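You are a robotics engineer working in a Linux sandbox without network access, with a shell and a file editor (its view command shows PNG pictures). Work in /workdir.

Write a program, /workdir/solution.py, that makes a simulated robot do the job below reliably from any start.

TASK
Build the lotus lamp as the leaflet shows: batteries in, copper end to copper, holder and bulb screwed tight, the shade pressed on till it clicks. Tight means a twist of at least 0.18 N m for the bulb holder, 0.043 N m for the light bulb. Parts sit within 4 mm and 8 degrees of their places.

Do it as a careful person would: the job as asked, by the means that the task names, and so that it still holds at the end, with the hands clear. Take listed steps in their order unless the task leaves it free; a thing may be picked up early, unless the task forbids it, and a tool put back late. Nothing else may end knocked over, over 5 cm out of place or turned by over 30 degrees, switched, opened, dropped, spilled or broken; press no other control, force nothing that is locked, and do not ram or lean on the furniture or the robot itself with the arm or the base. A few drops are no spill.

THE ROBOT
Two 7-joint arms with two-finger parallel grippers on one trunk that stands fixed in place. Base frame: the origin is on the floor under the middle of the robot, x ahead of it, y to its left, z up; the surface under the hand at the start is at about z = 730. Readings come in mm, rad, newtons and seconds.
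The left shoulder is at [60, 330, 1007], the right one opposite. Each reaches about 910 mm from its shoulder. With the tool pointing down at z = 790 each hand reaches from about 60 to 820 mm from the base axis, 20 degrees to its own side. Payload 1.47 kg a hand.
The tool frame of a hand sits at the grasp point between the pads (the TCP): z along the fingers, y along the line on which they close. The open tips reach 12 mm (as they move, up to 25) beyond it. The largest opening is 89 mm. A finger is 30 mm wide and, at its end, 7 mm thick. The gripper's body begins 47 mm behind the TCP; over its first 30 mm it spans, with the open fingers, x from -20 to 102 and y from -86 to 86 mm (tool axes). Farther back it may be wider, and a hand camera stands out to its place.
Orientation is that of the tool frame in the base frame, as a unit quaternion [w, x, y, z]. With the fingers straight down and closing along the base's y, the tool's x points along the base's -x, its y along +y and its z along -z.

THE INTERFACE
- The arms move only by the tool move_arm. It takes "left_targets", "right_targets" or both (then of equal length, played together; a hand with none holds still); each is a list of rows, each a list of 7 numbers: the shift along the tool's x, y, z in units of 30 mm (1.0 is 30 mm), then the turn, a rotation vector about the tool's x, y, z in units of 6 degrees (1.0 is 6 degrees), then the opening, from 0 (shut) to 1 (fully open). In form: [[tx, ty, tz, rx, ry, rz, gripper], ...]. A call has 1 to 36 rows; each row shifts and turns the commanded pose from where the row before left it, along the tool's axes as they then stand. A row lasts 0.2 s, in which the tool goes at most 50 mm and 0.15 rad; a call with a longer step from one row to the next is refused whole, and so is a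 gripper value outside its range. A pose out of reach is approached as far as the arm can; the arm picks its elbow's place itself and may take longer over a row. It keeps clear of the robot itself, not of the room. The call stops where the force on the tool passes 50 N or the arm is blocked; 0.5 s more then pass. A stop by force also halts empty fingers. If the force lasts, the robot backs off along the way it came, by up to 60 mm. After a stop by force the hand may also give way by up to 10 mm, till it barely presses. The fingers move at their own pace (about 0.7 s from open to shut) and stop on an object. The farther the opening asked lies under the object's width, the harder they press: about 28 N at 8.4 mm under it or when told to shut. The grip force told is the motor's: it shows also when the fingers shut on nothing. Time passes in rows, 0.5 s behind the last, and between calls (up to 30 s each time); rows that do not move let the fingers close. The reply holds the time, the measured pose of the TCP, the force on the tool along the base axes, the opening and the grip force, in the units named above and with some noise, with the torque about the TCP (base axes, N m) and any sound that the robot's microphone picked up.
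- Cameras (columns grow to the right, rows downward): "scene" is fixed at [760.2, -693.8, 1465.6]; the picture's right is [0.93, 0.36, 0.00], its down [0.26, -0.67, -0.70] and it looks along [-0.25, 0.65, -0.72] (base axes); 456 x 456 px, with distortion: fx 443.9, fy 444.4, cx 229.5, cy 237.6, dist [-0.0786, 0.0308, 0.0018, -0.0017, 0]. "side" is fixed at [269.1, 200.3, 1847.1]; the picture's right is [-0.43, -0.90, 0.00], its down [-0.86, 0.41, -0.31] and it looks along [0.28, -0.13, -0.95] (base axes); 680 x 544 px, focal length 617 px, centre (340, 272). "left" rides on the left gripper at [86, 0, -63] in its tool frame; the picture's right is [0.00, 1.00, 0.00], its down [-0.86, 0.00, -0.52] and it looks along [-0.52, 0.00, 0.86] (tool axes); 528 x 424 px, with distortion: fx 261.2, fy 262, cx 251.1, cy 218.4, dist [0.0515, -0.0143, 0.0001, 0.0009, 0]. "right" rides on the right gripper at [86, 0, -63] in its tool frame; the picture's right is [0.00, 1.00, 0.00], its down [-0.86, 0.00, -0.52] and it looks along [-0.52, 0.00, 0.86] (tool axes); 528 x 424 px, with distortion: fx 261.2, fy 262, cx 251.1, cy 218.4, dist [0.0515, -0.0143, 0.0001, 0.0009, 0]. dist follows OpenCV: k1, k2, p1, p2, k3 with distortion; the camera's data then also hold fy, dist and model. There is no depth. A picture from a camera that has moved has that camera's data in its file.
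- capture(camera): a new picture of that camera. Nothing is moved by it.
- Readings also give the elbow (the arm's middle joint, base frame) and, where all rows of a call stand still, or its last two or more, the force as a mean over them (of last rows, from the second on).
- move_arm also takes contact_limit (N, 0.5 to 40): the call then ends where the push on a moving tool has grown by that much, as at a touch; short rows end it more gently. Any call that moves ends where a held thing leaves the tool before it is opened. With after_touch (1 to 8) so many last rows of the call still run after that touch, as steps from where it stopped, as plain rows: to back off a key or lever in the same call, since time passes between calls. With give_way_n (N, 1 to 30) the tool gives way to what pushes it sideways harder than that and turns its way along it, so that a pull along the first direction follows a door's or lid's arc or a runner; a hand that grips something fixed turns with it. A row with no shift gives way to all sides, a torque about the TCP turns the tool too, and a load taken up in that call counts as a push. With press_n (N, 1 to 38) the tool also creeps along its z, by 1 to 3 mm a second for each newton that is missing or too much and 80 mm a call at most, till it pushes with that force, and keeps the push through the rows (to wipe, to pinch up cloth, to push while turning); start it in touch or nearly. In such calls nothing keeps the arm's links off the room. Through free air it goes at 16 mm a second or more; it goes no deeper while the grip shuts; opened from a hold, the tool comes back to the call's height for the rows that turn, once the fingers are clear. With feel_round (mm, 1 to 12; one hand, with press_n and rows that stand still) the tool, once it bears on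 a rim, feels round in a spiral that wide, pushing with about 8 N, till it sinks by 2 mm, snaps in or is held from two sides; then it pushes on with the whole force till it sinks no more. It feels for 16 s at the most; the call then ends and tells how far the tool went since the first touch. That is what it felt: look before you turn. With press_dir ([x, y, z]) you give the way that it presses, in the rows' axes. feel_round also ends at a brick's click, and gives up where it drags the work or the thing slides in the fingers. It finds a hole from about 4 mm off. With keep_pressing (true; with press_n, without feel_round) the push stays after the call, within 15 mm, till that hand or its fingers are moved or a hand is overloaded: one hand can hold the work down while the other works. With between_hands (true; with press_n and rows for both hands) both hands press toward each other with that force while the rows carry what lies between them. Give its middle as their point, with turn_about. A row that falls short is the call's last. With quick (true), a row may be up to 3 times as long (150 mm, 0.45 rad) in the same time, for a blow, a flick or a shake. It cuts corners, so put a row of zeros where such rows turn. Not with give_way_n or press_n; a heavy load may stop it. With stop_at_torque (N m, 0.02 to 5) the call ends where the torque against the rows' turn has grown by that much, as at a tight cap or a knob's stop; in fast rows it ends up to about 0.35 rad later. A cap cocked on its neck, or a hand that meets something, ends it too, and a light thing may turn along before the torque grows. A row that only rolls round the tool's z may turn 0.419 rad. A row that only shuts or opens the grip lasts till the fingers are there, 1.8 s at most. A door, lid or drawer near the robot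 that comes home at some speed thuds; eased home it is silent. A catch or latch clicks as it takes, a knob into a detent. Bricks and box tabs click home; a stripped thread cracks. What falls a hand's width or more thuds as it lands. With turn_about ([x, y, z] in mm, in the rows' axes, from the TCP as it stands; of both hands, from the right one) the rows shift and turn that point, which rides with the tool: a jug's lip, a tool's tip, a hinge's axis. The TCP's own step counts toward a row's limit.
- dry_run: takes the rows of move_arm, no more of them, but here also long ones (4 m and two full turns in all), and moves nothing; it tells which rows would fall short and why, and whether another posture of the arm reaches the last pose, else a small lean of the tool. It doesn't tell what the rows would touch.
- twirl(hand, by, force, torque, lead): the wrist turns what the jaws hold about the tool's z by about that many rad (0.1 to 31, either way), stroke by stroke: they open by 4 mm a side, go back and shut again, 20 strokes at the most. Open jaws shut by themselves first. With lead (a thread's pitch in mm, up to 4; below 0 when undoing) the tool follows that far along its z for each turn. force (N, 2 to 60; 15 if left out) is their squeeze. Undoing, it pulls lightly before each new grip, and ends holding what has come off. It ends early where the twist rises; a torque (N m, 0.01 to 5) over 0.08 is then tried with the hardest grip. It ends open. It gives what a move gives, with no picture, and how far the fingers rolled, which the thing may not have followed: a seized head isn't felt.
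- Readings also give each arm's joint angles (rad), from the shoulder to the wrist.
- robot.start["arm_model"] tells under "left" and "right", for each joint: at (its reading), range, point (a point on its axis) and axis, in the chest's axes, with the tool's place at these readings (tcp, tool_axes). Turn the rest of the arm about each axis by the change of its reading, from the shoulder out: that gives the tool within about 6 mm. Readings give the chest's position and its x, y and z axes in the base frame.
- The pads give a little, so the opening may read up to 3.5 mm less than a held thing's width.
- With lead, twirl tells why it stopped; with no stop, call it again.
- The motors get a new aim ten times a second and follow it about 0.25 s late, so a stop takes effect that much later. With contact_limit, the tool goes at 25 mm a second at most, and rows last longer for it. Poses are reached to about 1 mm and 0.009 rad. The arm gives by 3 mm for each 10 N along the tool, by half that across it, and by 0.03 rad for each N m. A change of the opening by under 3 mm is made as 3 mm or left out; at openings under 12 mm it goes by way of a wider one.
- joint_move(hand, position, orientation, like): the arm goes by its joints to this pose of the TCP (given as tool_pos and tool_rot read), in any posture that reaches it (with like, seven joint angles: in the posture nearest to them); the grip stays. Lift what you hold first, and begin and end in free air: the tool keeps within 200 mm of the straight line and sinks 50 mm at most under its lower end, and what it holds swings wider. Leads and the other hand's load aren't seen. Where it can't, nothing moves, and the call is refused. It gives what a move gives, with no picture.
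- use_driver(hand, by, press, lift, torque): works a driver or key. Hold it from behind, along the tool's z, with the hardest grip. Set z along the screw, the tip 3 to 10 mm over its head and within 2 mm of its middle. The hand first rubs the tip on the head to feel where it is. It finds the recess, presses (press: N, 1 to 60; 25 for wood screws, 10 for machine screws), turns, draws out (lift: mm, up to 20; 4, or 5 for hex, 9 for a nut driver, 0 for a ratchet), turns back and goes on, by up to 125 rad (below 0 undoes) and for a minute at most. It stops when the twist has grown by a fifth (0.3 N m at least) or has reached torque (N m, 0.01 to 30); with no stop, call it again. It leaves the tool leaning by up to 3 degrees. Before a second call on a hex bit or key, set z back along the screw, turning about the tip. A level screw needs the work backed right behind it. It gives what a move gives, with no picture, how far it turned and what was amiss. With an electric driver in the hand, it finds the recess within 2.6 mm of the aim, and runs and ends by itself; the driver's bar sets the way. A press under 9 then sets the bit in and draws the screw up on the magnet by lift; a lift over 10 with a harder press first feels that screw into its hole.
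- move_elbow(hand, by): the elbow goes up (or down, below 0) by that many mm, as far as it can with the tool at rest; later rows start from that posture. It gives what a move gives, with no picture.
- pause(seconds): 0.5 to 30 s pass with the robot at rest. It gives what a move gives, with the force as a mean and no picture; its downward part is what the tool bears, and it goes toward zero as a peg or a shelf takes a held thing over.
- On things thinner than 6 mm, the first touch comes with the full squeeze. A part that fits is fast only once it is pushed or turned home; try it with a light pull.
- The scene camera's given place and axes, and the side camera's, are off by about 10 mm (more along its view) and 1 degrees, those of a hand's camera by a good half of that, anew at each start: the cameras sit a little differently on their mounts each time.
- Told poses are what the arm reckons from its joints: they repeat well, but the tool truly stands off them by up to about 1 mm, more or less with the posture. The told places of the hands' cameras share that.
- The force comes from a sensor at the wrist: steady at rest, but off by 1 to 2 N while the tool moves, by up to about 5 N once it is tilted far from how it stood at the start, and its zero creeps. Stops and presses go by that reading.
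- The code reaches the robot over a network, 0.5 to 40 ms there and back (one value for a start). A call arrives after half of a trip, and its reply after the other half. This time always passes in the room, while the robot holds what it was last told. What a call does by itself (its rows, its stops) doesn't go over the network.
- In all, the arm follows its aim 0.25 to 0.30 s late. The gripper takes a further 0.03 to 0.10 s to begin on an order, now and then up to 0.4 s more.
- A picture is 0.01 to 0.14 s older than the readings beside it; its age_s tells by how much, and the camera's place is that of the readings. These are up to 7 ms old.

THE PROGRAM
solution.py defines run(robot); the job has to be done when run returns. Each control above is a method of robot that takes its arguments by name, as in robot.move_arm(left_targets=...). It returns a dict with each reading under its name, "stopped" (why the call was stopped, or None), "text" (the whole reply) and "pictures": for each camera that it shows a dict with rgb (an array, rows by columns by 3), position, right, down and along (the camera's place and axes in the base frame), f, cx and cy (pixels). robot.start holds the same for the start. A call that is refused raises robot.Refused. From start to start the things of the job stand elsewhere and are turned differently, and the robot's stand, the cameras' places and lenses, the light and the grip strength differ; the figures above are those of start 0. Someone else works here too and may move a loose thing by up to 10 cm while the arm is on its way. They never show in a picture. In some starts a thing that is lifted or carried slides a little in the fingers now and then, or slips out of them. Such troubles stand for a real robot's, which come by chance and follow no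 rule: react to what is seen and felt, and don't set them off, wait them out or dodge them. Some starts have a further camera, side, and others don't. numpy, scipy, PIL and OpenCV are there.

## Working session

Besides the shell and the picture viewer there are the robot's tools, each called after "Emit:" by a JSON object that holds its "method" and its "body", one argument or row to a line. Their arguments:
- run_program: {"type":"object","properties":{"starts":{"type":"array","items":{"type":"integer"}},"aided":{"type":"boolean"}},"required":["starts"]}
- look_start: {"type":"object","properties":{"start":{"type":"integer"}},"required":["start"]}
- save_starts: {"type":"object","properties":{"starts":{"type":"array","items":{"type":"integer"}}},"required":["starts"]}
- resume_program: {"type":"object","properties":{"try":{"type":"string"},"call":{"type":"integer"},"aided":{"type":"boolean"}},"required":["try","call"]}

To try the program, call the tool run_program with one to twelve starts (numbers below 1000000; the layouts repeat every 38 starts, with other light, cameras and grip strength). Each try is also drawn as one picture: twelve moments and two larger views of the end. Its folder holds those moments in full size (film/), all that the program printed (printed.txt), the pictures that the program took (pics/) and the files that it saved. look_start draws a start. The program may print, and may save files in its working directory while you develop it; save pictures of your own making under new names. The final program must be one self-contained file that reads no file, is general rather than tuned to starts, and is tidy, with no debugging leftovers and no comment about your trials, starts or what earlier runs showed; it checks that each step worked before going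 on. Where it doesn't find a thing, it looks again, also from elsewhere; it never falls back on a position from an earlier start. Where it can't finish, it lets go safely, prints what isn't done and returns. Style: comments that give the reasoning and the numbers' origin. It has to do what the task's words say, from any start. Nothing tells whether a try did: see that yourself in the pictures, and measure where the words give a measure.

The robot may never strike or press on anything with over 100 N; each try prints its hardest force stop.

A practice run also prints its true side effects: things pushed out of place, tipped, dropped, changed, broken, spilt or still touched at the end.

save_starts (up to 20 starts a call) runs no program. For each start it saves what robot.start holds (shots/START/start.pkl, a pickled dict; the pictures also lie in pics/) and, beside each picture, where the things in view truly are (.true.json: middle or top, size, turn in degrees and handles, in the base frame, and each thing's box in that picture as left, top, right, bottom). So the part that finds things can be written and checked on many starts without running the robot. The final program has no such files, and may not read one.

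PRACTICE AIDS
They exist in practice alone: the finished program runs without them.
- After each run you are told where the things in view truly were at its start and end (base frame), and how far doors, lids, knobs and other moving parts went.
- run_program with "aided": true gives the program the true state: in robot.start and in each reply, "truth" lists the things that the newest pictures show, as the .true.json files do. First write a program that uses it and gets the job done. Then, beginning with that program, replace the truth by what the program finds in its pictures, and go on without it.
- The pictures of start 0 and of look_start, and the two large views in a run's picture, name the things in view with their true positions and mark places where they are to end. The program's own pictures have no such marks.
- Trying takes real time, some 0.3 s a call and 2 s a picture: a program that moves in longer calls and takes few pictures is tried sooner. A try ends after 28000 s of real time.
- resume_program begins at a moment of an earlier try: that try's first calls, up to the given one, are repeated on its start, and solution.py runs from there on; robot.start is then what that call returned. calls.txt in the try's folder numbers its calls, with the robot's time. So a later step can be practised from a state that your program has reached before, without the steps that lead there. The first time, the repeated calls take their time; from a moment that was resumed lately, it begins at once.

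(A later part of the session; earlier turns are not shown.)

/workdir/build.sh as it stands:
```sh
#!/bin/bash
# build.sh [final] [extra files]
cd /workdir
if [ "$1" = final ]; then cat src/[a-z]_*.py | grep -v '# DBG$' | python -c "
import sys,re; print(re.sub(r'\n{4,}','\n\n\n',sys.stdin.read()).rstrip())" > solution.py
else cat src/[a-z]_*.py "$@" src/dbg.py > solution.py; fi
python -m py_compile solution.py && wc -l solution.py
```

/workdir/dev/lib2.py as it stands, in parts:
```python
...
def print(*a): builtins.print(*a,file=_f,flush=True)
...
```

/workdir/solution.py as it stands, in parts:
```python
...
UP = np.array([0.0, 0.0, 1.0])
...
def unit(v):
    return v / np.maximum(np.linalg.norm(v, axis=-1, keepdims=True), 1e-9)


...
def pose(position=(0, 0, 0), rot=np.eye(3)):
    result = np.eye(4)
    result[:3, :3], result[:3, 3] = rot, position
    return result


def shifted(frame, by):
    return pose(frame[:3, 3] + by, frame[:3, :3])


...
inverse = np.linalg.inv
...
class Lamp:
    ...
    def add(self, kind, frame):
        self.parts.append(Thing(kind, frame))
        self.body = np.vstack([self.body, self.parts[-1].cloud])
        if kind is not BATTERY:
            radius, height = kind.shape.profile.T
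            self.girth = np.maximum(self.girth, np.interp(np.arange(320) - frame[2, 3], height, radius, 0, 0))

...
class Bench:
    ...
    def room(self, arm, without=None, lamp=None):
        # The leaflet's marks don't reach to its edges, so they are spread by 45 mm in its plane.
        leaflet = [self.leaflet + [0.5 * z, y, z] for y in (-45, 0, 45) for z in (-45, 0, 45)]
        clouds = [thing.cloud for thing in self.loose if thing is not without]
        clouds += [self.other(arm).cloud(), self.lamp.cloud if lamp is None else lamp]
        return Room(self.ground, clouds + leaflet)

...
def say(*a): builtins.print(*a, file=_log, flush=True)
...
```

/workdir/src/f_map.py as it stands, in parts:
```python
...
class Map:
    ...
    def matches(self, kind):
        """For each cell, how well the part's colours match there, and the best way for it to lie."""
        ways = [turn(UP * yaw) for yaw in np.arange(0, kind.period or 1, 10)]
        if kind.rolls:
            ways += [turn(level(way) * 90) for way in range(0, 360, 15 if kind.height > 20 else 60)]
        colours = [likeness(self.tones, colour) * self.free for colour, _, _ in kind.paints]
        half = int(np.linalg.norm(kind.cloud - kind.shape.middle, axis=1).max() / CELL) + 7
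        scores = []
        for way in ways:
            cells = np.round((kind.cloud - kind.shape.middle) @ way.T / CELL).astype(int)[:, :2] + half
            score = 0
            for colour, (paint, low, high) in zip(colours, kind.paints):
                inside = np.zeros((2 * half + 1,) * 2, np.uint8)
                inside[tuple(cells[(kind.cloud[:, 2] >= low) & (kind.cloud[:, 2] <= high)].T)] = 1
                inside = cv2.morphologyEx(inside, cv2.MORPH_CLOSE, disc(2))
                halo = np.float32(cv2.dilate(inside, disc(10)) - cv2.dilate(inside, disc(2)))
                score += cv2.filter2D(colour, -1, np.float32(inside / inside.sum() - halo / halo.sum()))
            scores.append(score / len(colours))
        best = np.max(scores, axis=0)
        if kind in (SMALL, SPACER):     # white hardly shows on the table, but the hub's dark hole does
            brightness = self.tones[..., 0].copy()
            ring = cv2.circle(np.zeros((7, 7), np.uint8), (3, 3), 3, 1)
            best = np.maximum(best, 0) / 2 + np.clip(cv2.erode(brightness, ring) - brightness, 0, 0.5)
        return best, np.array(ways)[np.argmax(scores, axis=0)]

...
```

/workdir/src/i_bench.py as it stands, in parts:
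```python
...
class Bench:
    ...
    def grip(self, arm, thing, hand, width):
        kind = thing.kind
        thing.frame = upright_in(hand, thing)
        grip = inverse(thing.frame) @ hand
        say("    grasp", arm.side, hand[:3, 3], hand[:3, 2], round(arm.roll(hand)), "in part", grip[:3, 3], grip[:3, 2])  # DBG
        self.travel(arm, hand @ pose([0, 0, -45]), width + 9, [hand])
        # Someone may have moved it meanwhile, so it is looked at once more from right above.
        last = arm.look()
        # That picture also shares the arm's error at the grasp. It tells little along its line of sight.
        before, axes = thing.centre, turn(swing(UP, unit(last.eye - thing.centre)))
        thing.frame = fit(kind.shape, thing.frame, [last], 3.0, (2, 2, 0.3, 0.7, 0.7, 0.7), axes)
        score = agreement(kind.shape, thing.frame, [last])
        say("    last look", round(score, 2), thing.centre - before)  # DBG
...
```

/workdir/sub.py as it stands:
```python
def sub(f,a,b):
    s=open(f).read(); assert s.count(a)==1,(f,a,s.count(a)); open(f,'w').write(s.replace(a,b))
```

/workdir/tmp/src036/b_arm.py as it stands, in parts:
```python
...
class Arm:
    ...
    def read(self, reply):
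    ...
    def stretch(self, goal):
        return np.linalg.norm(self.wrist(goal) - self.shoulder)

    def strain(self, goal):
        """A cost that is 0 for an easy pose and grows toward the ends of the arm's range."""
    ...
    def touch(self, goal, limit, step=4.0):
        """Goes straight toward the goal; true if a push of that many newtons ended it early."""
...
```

```bash
cd /workdir && sed -n 1,230p src/j_job.py
```

```text
# ---------------------------------------------------------------- the steps of the job

class Job(Bench):
    def steps(self):
        """The leaflet's steps in their order, each as its name, a method and that method's arguments."""
        steps = [("the first battery", self.insert_battery, 1), ("the second battery", self.insert_battery, -1)]
        for kind, seat, yaw in STACK:
            steps.append((f"the {kind.name} at {seat} mm", self.put_on, kind, seat, yaw))
            # The torques asked lie 40 % over those that count as tight; the pitches were measured.
            if kind is HOLDER:
                steps.append(("tightening the bulb holder", self.tighten, kind, seat, 1.25, 0.25))
            if kind is BULB:
                steps.append(("tightening the light bulb", self.tighten, kind, seat, 2.8, 0.06))
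        return steps + [("pressing the shade home", self.press_shade)]

    # ---- the lamp's place

    def best_stand(self):
        """A place for the lamp on the bare table that both hands reach from above, and a turn for the batteries."""
        grid, here = self.map.grid, self.lamp.frame[:3, 3]
        parts = self.map.distances(self.map.footprint(np.vstack([thing.cloud for thing in self.loose] + [grid[0, :1]])))
        # Each part needs a hand that reaches both it and the lamp. A hand that only watches stands 100 mm nearer.
        reach = np.max([arm.distance(grid) for arm in self.arms], axis=0) - 100
        for thing in (thing for thing in self.loose if thing.kind is not STAND):
            able = [self.nearest(thing.centre)] + [arm for arm in self.arms if arm.distance(thing.centre) < 600]
            reach = np.maximum(reach, np.min([arm.distance(grid) for arm in able], axis=0))
        # Straight down and above the stem, a hand reaches 660 mm; beside the lamp it needs 170 mm to work.
        cost = 0.4 * np.maximum(reach - 560, 0) + 5 * np.maximum(reach - 645, 0) + 0.3 * np.maximum(170 - parts, 0)
        cost += 0.5 * np.maximum(430 - grid[..., 0], 0)
        for place, _ in self.missed:
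            cost += np.maximum(170 - np.linalg.norm(grid - place, axis=2), 0)
        for space, least in ((parts, 72), (self.map.distances(self.map.boards), 64),
                             (self.map.distances(~self.map.table), 85)):
            cost += 20 * np.maximum(least - space, 0)
        flat = self.lamp.frame[2, 3] < TABLE + 1
        spot = here
        if not flat or cost[self.map.cells(here)] > cost.min() + (40 if self.lamp.count(BATTERY) else 15):
            # It is carried just above the boards, so its way must not lead nearer to a part than it stands.
            least = min(64, parts[self.map.cells(here)] - 3)
            spots = grid.reshape(-1, 3)[np.argsort(cost, axis=None)[:6000]]
            spot = next((s for s in spots if parts[self.map.cells(np.linspace(here, s, 40))].min() > least), here)
            spot = spot if not flat or np.linalg.norm((spot - here)[:2]) > 12 else here
        yaw = bearing(self.lamp.frame[:3, 0])
        if self.lamp.count(BATTERY) < 2:
            # With the cradles across the nearer arm's line, that hand can lean along them from either end.
            off = wrap(self.nearest(spot).heading(spot) + 90 - yaw, 180)
            yaw += off if abs(off) > 20 or spot is not here else 0
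        return pose([*spot[:2], TABLE], turn(UP * yaw))

    def stand_lamp(self):
        """Moves the lamp to its best place, if it is not there, by its stem or else by the bulb holder."""
        goal = self.best_stand()
        say("  stand", self.lamp.frame[:3, 3], round(bearing(self.lamp.frame[:3, 0])), "->", goal[:3, 3], round(bearing(goal[:3, 0])))  # DBG
        if np.allclose(goal, self.lamp.frame, atol=0.05, rtol=0):
            return
        arm = self.nearest(self.lamp.frame[:3, 3])
        self.measure_lamp(arm)
        goal = self.best_stand()
        handle = next((part for part in self.lamp.parts if part.kind is HOLDER), self.lamp.parts[1])
        rest = np.vstack([part.cloud for part in self.lamp.parts if part is not handle])
        room = self.room(arm, lamp=carry(self.lamp.frame, rest))
        for _, hand, width in room.grasps(arm, Thing(handle.kind, self.lamp.frame @ handle.frame)):
            end = goal @ inverse(self.lamp.frame) @ hand
            if abs(hand[:3, 1] @ self.lamp.frame[:3, 2]) < 0.02 and arm.strain(end) < 5:
                break
        else:
            return print("There is no way to grip the lamp, so it stays where it is.")
        say("    grasp", arm.side, hand[:3, 3], hand[:3, 2], round(arm.roll(hand)), round(arm.roll(end)))  # DBG
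        self.travel(arm, arm.drawn_in(shifted(hand, UP * 45)), width + 20, [hand, end])
        if self.lamp.locate([arm.look()], 5) > 5:
            raise Trouble("the lamp has been moved")
        if arm.touch(hand, 4):
            raise Trouble("the fingers met something above the lamp")
        arm.fingers(0)
        say("    gap", arm.gap)  # DBG
        if abs(arm.gap - width) > 4:
            raise Trouble("the fingers did not close on the lamp")
        try:
            # The arm sags 4 mm under the lamp's 12 N, which leaves 4 mm above the boards.
            arm.move(shifted(hand, UP * 14), step=5, free=False)
            say("    lifted", arm.force, arm.pose[:3, 3])  # DBG
            arm.move(shifted(end, UP * 14), step=8, free=False)
        finally:
            arm.touch(shifted(arm.command, UP * (end[2, 3] - arm.command[2, 3])), 16, 2)
            self.lamp.frame = arm.command @ inverse(end) @ goal
            self.lamp.frame = pose([*self.lamp.frame[:2, 3], TABLE], turn(UP * bearing(self.lamp.frame[:3, 0])))
            self.let_go(arm, 20)
            self.rise(arm)

    # ---- batteries

    def cradle_poses(self, arm, part, seat, margin):
        """Hand poses that lay a battery, sitting so in the tool, in its seat: (tipped, level), or None.

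        The hand is rolled about the battery, as little as it takes to keep the margin from the stem.
        """
        room, boxes, axis = self.room(arm), gripper_boxes(14), seat[:3, 2]
        stem, across = carry(self.lamp.frame, STEM.cloud), np.cross(axis, UP)
        flat_end = carry(seat, -25 * UP)
        tip = pose(flat_end, turn(9 * across)) @ pose(-flat_end)
        hands = [seat @ pose(rot=turn(UP * spin)) @ inverse(part) for spin in range(0, 360, 3)]
        hands = [hand for hand in hands if hand[2, 2] < 0 and abs(hand[2, 1]) < 0.4]
        for hand in sorted(hands, key=lambda hand: abs(hand[2, 1])):
            both = [shifted(tip @ hand, UP * 8), shifted(hand, UP * 3)]
            easy = arm.strain(hand) < 15 and arm.stretch(shifted(hand, UP * 25 - 40 * unit(hand[:3, 2] * [1, 1, 0]))) < 636
            if easy and all(box_distance(each, boxes, stem) > margin and room.headroom(each, boxes) > 0
                            and room.clearance(arm, each, boxes[6:]) > margin + 1 for each in both):
                return tip @ hand, hand
        return None

    def insert_battery(self, side):
        arm = self.nearest(self.lamp.frame[:3, 3])
        if self.placed is None:
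            copper = self.lamp.copper_end(side, self.measure_lamp(arm))
            seat = pose([0, side * CRADLE, 21], turn([0, 90 * copper, 0]))
            arm = self.fetch(BATTERY, lambda arm, part: self.cradle_poses(arm, part, self.lamp.frame @ seat, 4.5))
            self.make_way(arm, self.lamp.frame[:3, 3])
            if not any(self.lay_battery(arm, seat) for _ in range(4)):
                raise Trouble("the battery does not go into its cradle")
            # A finger that bears on the foot would jam as it opens.
            arm.move(shifted(arm.command, UP * 2), free=False)
            self.let_go(arm, 4.5)
            self.placed = Thing(BATTERY, seat)
            self.back_from_cradle(arm)
        seat = self.placed.frame
        views = self.look_at(arm, carry(self.lamp.frame, seat[:3, 3]), 240)
        self.lamp.locate(views)
        frame, score = best_fit(BATTERY, self.lamp.frame @ seat, views, 0.6)
        off, self.placed = inverse(self.lamp.frame @ seat) @ frame, None
        say("    SEAT battery", round(score, 2), off[:3, 3], off[:3, 2])  # DBG
        draw(BATTERY.shape, frame, views, "seat")  # DBG
        if score < 0.4:
            raise Trouble("the battery is not in its cradle")
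        if np.linalg.norm(off[:3, 3]) > 3.5 or off[2, 2] < np.cos(np.radians(6)):
            self.loose.append(Thing(BATTERY, frame))
            raise Askew("the battery does not lie right in its cradle")
        self.lamp.add(BATTERY, seat)

    @staticmethod
    def back_from_cradle(arm):
        """Draws the hand out past the stem; only then may it swerve toward the shoulder."""
        back = -unit(arm.command[:3, 2] * [1, 1, 0])
        arm.move(shifted(arm.command, UP * 18), shifted(arm.command, UP * 22 + back * 28),
                 arm.drawn_in(shifted(arm.command, UP * 45 + back * 95)), step=15)

    def lay_battery(self, arm, seat):
        """The plates leave only 1.6 mm of play, so the flat end goes in first and feels its way to its plate."""
        part = self.held[1]

        def poses():
            for margin in (4, 3, 2):
                found = self.cradle_poses(arm, part.frame, self.lamp.frame @ seat, margin)
                if found:
                    return found
            raise Trouble("the hand cannot reach the cradle with the battery")

        # The hand comes from behind, where the camera sees the foot past the fingers: first from above the stem.
        for behind, above in ((95, 235), (40, 25)):
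            hand = poses()[1]
            back = -unit(hand[:3, 2] * [1, 1, 0])
            if above > 100:
                self.travel(arm, arm.drawn_in(shifted(hand, back * behind + UP * above)))
            else:
                self.travel(arm, arm.drawn_in(shifted(hand, back * 100 + UP * 50)), then=[hand])
                arm.move(shifted(hand, back * behind + UP * above), step=30)
            view = arm.look()
            self.check_grip([view])
            view.hide(self.carried().cloud)
            moved = self.lamp.locate([view])
            draw(self.lamp, self.lamp.frame, [view], "foot")  # DBG
            if moved > 15:
                return False
        tipped, hand = poses()
        plate = -(self.lamp.frame @ seat)[:3, 2]
        arm.move(shifted(tipped, UP * 20 - plate * 4), step=15)
        if arm.touch(shifted(tipped, UP * 8 - plate * 4), 5, 2):
            say("    stopped above the cradle", arm.pose[:3, 3] - tipped[:3, 3])  # DBG
        met = arm.touch(shifted(arm.command, plate * 6.5), 4, 0.8)
        along = plate * ((arm.pose - tipped)[:3, 3] @ plate - 0.7)
        say("    slid", met, (arm.pose - tipped)[:3, 3] @ plate, arm.force)  # DBG
        arm.move(shifted(hand, along + UP * 8), step=2, free=False)
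        arm.touch(shifted(hand, along - UP), 6, 1.5)
        high = (arm.pose - hand)[2, 3]
        say("    lowered", round(high, 1), arm.force, "roll", round(np.degrees(np.arcsin(hand[2, 1]))))  # DBG
        if high > 4.5:
            self.back_from_cradle(arm)
        return high <= 4.5

    # ---- the parts on the stem

    @staticmethod
    def rim(kind):
        """The height at which a part's underside meets what it goes onto: the holder's neck or the stem's top."""
        return 249 if kind in (BULB, SHADE) else STEM_TOP

    @staticmethod
    def release(kind):
        """How far the fingers open to let a part go. Round the crown, the inner petals leave little room."""
        return 4.5 if kind is CROWN else 8

    def placing(self, arm, kind, part, seat, yaw, reserve):
        """The part's frame on the lamp, in that of its equal turns which is best for the hand, or None.

        With reserve, room is left for a part that comes to sit a little otherwise in the fingers than planned.
        """
        boxes = np.concatenate([gripper_boxes(kind.grips[0][0] + more) for more in (0, 4)])
        watcher = hand_cloud(self.post(self.other(arm)))
        options = []
        for spin in np.arange(0, 360, kind.period or 10):
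            target = pose(UP * seat, turn(UP * (yaw + spin - 90)))
            hand = self.lamp.frame @ target @ inverse(part)
            high = shifted(hand, UP * (self.lamp.top + 15 - seat))
            # With the camera's side toward the watcher, the watcher sees the part between the fingers.
            cost = arm.strain(high) + abs(wrap(split(hand[:3, :3])[1] + 90 * arm.sign)) / 15
            options.append((cost + 2 * (40 - box_distance(high, boxes, watcher)), hand, target))
        for cost, hand, target in sorted(options, key=lambda option: option[0])[:6]:
            entered = shifted(hand, UP * max(0, self.rim(kind) - 7 - seat - 6 * (kind is SHADE)))
            if cost < (55 if reserve else 120) and box_distance(entered, boxes, self.lamp.cloud) > reserve - 0.5:
                return target
        return None

    def put_on(self, kind, seat, yaw):
        if self.placed is None:
            self.bring(kind, seat, yaw)
        self.check_seat(kind, self.placed.frame)

    def bring(self, kind, seat, yaw):
        """Fetches a part and lets it go on the lamp."""
        # An upright hand meets the stem's top with the part at 170. What slides on from there may turn as it lands.
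```

```bash
cd /workdir && sed -n 231,460p src/j_job.py
```

```text
        fall = max(0, 170 - seat) / (2 if kind.period else 4)
        arm = self.fetch(kind, lambda arm, part: self.placing(arm, kind, part, seat, yaw, True) is not None, fall)
        part = self.held[1]
        for each in self.arms:
            each.heard = ""
        # How it was taken is known better than pictures tell it, so at first only a clear slide counts.
        for least in (4.5, 4.5, 0, 0, 0):
            target = self.placing(arm, kind, part.frame, seat, yaw, False)
            if target is None:
                raise Trouble(f"the hand cannot reach the lamp with the {kind.name}")
            # It rises to the lamp's height well beside it, in case the lamp has been moved.
            hover = shifted(self.lamp.frame @ target @ inverse(part.frame), UP * (self.lamp.top + 15 - seat))
            self.travel(arm, arm.drawn_in(shifted(hover, 130 * level(68 * arm.sign))), then=[hover])
            self.to_post(self.other(arm))
            arm.move(hover)
            views = [self.watch(), arm.look()]
            if self.find_lamp_past(views[0]) < 15:
                self.check_grip(views, least)
                if self.thread(arm, target):
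                    break
        else:
            raise Trouble(f"the {kind.name} does not go onto the lamp")
        self.let_go(arm, self.release(kind))
        self.placed, self.doubted = Thing(kind, target), False
        self.rise(arm)

    def find_lamp_past(self, view, least=1.5):
        """Follows the lamp in the watcher's picture, past the carried part; tells how far it has moved."""
        clear = view.clear.copy()
        if self.held:
            view.hide(self.carried().cloud)
        moved = self.lamp.locate([view], least)
        draw(self.lamp, self.lamp.frame, [view], "watch")  # DBG
        view.clear = clear
        return moved

    def thread(self, arm, target):
        """Lowers the carried part onto the lamp as far as the hand can follow; true if it is on."""
        part, seat = self.held[1], target[2, 3]
        hand, rim = self.lamp.frame @ target @ inverse(part.frame), self.rim(part.kind)

        def height():
            return self.carried().frame[2, 3] - self.lamp.frame[2, 3]

        boxes = np.concatenate([gripper_boxes(arm.gap + more) for more in (0, self.release(part.kind))])
        lowest = rim - 7
        while lowest > seat - 1 and box_distance(shifted(hand, UP * (lowest - 2 - seat)), boxes, self.lamp.cloud) > 0:
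            lowest -= 2
        arm.move(shifted(hand, UP * (np.flatnonzero(self.lamp.girth).max() + 5 - seat)), step=15)
        free, home = arm.force, seat + PROUD.get(part.kind, 0) + 2.5
        for goal in (max(lowest, rim - 12), lowest, lowest):
            if height() < goal + 1.5:
                continue
            stopped = arm.touch(shifted(arm.command, UP * (goal - height())), 7, 5)
            say("    going to", goal, stopped, round(height(), 1), arm.force - free)  # DBG
            # A part may catch on the top or where the thread ends, at 210. Lower down, feeling would drag the lamp.
            if stopped and height() > max(home, 195):
                before = arm.pose  # DBG
                arm.press(8, feel_round=3.5)
                say("    FELT", round(height(), 1), (arm.pose - before)[:3, 3], arm.stopped[25:80], arm.force - free)  # DBG
            if height() > rim - 3.5 or (stopped and height() < home):
                break
            # Hand and lamp together give about 0.3 mm for each newton sideways; that much is taken off.
            arm.command = shifted(arm.command, 0.3 * (arm.force - free) * [1, 1, 0])
        # Only if the lamp still stands under the part has the way down been the stem's.
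        self.find_lamp_past(self.watch(), 3)
        beside = np.linalg.norm((self.carried().frame - self.lamp.frame)[:2, 3])
        say("    down to", round(height(), 1), "beside", (self.carried().frame - self.lamp.frame)[:2, 3])  # DBG
        # A part that has stuck on the thread is cocked and would stay there.
        if height() < min(rim - 3.5, max(home + 6, lowest + 3, 200)) and beside < 6:
            return True
        self.rise(arm)
        return False

    def measure_part(self, kind, target):
        """How a part on the lamp stands, in the lamp's frame, and its agreement with both hands' pictures."""
        self.take_over(self.worker or self.nearest(self.lamp.frame[:3, 3]))
        views = [self.watch(), self.worker.look()]
        score, frame = 0.0, self.lamp.frame @ target
        # It may have turned as it fell, or have stopped short.
        guesses = [frame @ pose(rot=turn(UP * by)) for by in np.arange(0, kind.period or 1, 12)]
        guesses += [shifted(frame, UP * by) for by in np.arange(8, STEM_TOP - target[2, 3], 8)]
        for guess in guesses:
            guess = fit(kind.shape, guess, views, 5.0, (1, 1, 4, 2, 2, 10))
            agreed = agreement(kind.shape, guess, views)
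            if agreed > score + 0.08:
                score, frame = agreed, guess
            if score > (0.6 if kind.period else 0.45):
                break
        if score < 0.45:        # or it may hang on the stem's top, cocked
            top = shifted(guesses[0], UP * (self.rim(kind) - 5 - target[2, 3]))
            guess, agreed = best_fit(kind, top, views, 0.6)
            if agreed > 0.5 and np.linalg.norm((guess - top)[:3, 3]) < 15:
                score, frame = agreed, guess
        draw(kind.shape, frame, views, "seat")  # DBG
        frame = inverse(self.lamp.frame) @ frame
        say("    SEAT", kind.name, round(score, 2), (frame - target)[:3, 3], turn_vector(frame[:3, :3] @ target[:3, :3].T))  # DBG
        return frame, score

    def check_seat(self, kind, target):
        """Accepts the part within half of the 4 mm and 8 degrees allowed; else it is set right."""
        loose = PROUD.get(kind, 0)
        for tries_left in (3, 2, 1, 0):
            frame, score = self.measure_part(kind, shifted(target, UP * loose))
            if score < 0.35:
                # The lamp may have been moved, so the part counts as lost only if a fresh look does not show it.
                self.placed, self.doubted = None if self.doubted else self.placed, True
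                raise Trouble(f"the {kind.name} is not to be seen on the lamp")
            high = frame[2, 3] - target[2, 3] - loose
            turned_by = wrap(bearing(frame[:3, 0]) - bearing(target[:3, 0]), kind.period) if kind.period else 0
            if high < 2.5 + loose / 2 and abs(turned_by) < (4 if tries_left else 7):
                self.placed = None
                self.lamp.add(kind, target @ pose(rot=turn(UP * turned_by)))
                # Each new part shifts the watcher's fit a little. A large shift means that the lamp has moved.
                self.worker = self.worker if self.align_watcher() < 5 else None
                return
            if tries_left:
                self.set_right(Thing(kind, self.lamp.frame @ frame), high, turned_by)
        raise Trouble(f"the {kind.name} does not sit as it should")

    def set_right(self, thing, high, turned_by):
        """Takes a part where it sits on the stem, rights it if it is cocked, turns it back and lowers it."""
        arm, hub = self.worker, np.r_[self.lamp.frame[:2, 3], thing.centre[2]]
        tilt = swing(thing.frame[:3, 2], self.lamp.frame[:3, 2])
        change = pose(hub - UP * high, turn(-UP * turned_by) @ turn(tilt * (np.linalg.norm(tilt) > 4))) @ pose(-hub)
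        grasp = self.plan_grasp(arm, thing, lambda arm, part: arm.strain(change @ thing.frame @ inverse(part)) < 20)
        if grasp is None:
            self.take_over(self.other(arm))
            raise Askew(f"the {arm.side} hand cannot grip the {thing.kind.name} on the lamp")
        self.grip(arm, thing, *grasp[1:])
        end = change @ arm.command
        arm.move(shifted(end, UP * (high + 1)), step=3, free=False)
        arm.touch(end, 7)
        self.let_go(arm)
        self.rise(arm)

    def over_lamp(self, height, gap):
        """Brings the working hand, pointing down, above the lamp; returns its pose at that height of the TCP."""
        self.take_over(self.worker or self.nearest(self.lamp.frame[:3, 3]))
        arm = self.worker
        for _ in range(3):
            hand = pose(carry(self.lamp.frame, UP * height), tool(arm.heading(self.lamp.frame[:3, 3])))
            above = shifted(hand, UP * (self.lamp.top + 45 - height))
            self.to_post(self.other(arm))
            self.travel(arm, above, gap, [hand])
            if self.find_lamp_past(self.watch()) < 2:
                return hand
        raise Trouble("the lamp does not stand still")

    def tighten(self, kind, seat, pitch, torque):
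        width, low, _ = kind.grips[0]
        hand = self.over_lamp(seat + PROUD[kind] + low + fingertip(width), width + 12)
        arm = self.worker
        if arm.touch(hand, 4):
            raise Trouble(f"the fingers met the {kind.name}")
        # Three calls turn it twice as far as its thread is long.
        tight = any(arm.twirl(by=4.5 * PROUD[kind] / pitch, force=15, torque=torque, lead=pitch) for _ in range(3))
        self.rise(arm)
        frame = self.measure_part(kind, pose(UP * seat))[0]
        if not tight or frame[2, 3] > seat + 2.5:
            raise Trouble(f"the {kind.name} is not screwed home")

    def press_shade(self):
        """Pushes on the shade's tip, which the nearly shut fingers straddle, till it clicks in."""
        def clicked():
            return any(sound in arm.heard for arm in self.arms for sound in ("snap", "click"))

        if clicked():
            return
        hand = self.over_lamp(STACK[-1][1] + SHADE.height + 12, 12)
        arm = self.worker
        arm.touch(hand, 4)
        # The stretched arm gives 0.3 to 0.6 mm for each newton, so steps of 2 mm reach 44 N, under the stop at 50.
        start, free = arm.command, arm.force[2]
        for depth in range(2, 32, 2):
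            arm.run([shifted(start, -UP * depth)] * 2)
            say("    press", arm.pose[2, 3], arm.force, arm.heard)  # DBG
            if clicked() or arm.stopped or arm.force[2] - free > 42:
                break
        if arm.stopped:
            arm.lose_track()
        # The fingers open only once the push is off.
        arm.run([start] * 3)
        arm.lose_track()
        arm.fingers(50)
        self.rise(arm)
        self.measure_part(SHADE, pose(UP * STACK[-1][1]))  # DBG
        if not clicked():
            raise Trouble("the shade has not clicked")


def run(robot):
    job = Job(robot)
    failing = (Trouble, robot.Refused, ValueError, IndexError, cv2.error)      # the last three from senseless pictures
    steps, fresh, failures = job.steps(), False, 0
    steps, fresh = resume(job, steps)  # DBG
    while steps and failures < 8:
        name, step, *arguments = steps[0]
        say("==", name, "at", clock())  # DBG
        try:
            if not fresh:
                job.clear_hands()
                job.survey()
                # A part that is not yet checked, screwed or pressed home must not be shaken or lifted by.
                if job.placed is None and step in (job.insert_battery, job.put_on):
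                    job.stand_lamp()
                fresh = True
            snap(job, name, len(steps))  # DBG
            step(*arguments)
            steps, failures, job.missed = steps[1:], 0, []
        except failing as trouble:
            print(f"At {name}: {trouble}.")
            say("!! TROUBLE", trouble, where())  # DBG
            snap(job, "TROUBLE " + str(trouble))  # DBG
            if enough(): return  # DBG
            fresh, failures = isinstance(trouble, Askew), failures + 1
    try:
        job.clear_hands()
    except failing as trouble:
        print(f"At the end: {trouble}.")
    print("Not done: " + ", ".join(step[0] for step in steps) + "." if steps else "The lamp is built.")
```

```bash
cd /workdir && ./build.sh final && awk 'length > 120 {print FILENAME": "FNR": "length": "$0}' solution.py; python -m pyflakes solution.py 2>/dev/null | head; cat sub.py
```

```text
def sub(f,a,b):
    s=open(f).read(); assert s.count(a)==1,(f,a,s.count(a)); open(f,'w').write(s.replace(a,b))Sorry: IndentationError: expected an indented block after 'if' statement on line 1667 (solution.py, line 1668)
```

```bash
cd /workdir && sed -n 1660,1672p solution.py; awk 'length > 120 {print FNR": "length": "$0}' solution.py; grep -n "DBG\|say(\|draw(" solution.py
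```

```text
            view.hide(self.carried().cloud)
            moved = self.lamp.locate([view])
            if moved > 15:
                return False
        tipped, hand = poses()
        plate = -(self.lamp.frame @ seat)[:3, 2]
        arm.move(shifted(tipped, UP * 20 - plate * 4), step=15)
        if arm.touch(shifted(tipped, UP * 8 - plate * 4), 5, 2):
        met = arm.touch(shifted(arm.command, plate * 6.5), 4, 0.8)
        along = plate * ((arm.pose - tipped)[:3, 3] @ plate - 0.7)
        arm.move(shifted(hand, along + UP * 8), step=2, free=False)
        arm.touch(shifted(hand, along - UP), 6, 1.5)
        high = (arm.pose - hand)[2, 3]
285: 122:         """Goes up and beside the work (aside: degrees farther out), into the posture that leaves each joint most room."""
1599: 123:             easy = arm.strain(hand) < 15 and arm.stretch(shifted(hand, UP * 25 - 40 * unit(hand[:3, 2] * [1, 1, 0]))) < 636
```

```bash
cd /workdir && python - <<'E'
from sub import sub
sub('src/j_job.py','''        if arm.touch(shifted(tipped, UP * 8 - plate * 4), 5, 2):
            say("    stopped above the cradle", arm.pose[:3, 3] - tipped[:3, 3])  # DBG
        met = arm.touch(shifted(arm.command, plate * 6.5), 4, 0.8)
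''','''        arm.touch(shifted(tipped, UP * 8 - plate * 4), 5, 2)
        if arm.stopped: say("    stopped above the cradle", arm.pose[:3, 3] - tipped[:3, 3])  # DBG
        arm.touch(shifted(arm.command, plate * 6.5), 4, 0.8)
''')
sub('src/j_job.py','say("    slid", met,','say("    slid", bool(arm.stopped),')
sub('src/j_job.py','''            easy = arm.strain(hand) < 15 and arm.stretch(shifted(hand, UP * 25 - 40 * unit(hand[:3, 2] * [1, 1, 0]))) < 636
''','''            behind = shifted(hand, UP * 25 - 40 * unit(hand[:3, 2] * [1, 1, 0]))
            easy = arm.strain(hand) < 15 and arm.stretch(behind) < 636
''')
sub('src/b_arm.py','''"""Goes up and beside the work (aside: degrees farther out), into the posture that leaves each joint most room."""''','''"""Goes up and beside the work (aside: degrees farther out), in a posture that leaves each joint room."""''')
E
./build.sh final && awk 'length > 120 {print FNR": "length": "$0}' solution.py
cat > unused.py <<'E'
import ast,sys,builtins
src=open('solution.py').read(); t=ast.parse(src)
glob=set()
for n in t.body:
    for m in ast.walk(n) if isinstance(n,(ast.Assign,ast.Import,ast.ImportFrom)) else [n]:
        if isinstance(m,ast.Name) and isinstance(m.ctx,ast.Store): glob.add(m.id)
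        if isinstance(m,(ast.FunctionDef,ast.ClassDef)): glob.add(m.name)
        if isinstance(m,ast.alias): glob.add(m.asname or m.name)
loads={n.id for n in ast.walk(t) if isinstance(n,ast.Name) and isinstance(n.ctx,ast.Load)}
print('unused globals',glob-loads)
attrs={n.attr for n in ast.walk(t) if isinstance(n,ast.Attribute) and isinstance(n.ctx,ast.Load)}
print('unused attrs',{n.attr for n in ast.walk(t) if isinstance(n,ast.Attribute) and isinstance(n.ctx,ast.Store)}-attrs)
for c in t.body:
    fs=[c] if isinstance(c,ast.FunctionDef) else [f for f in c.body if isinstance(f,ast.FunctionDef)] if isinstance(c,ast.ClassDef) else []
    for f in fs:
        if isinstance(c,ast.ClassDef) and f.name not in attrs and not f.name.startswith('__'): print('unused method',c.name,f.name)
        st={n.id for n in ast.walk(f) if isinstance(n,ast.Name) and isinstance(n.ctx,ast.Store)}|{n.arg for n in ast.walk(f) if isinstance(n,ast.arg)}|{n.name for n in ast.walk(f) if isinstance(n,(ast.FunctionDef,ast.ExceptHandler)) and n is not f and n.name}
        ld={n.id for n in ast.walk(f) if isinstance(n,ast.Name) and isinstance(n.ctx,ast.Load)}
        if st-ld-{'_','self'}: print(f.name,'unused',st-ld-{'_','self'})
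        un=ld-st-glob-set(dir(builtins))
        if un: print(f.name,'UNDEFINED',un)
E
python unused.py; ./build.sh
```

```text
1924 solution.py
unused globals {'run'}
unused attrs set()
matches unused {'paint'}
grip unused {'grip'}
2057 solution.py
```

```bash
cd /workdir && python - <<'E'
from sub import sub
sub('src/f_map.py','for colour, (paint, low, high) in zip(colours, kind.paints):','for colour, (_, low, high) in zip(colours, kind.paints):')
sub('src/i_bench.py','        grip = inverse(thing.frame) @ hand\n','        grip = inverse(thing.frame) @ hand  # DBG\n')
E
./build.sh final && python unused.py; cp solution.py tmp/final_038.py; ./build.sh; rm -rf tmp/src038; cp -r src tmp/src038
```

```text
1923 solution.py
unused globals {'run'}
unused attrs set()
2057 solution.py
```

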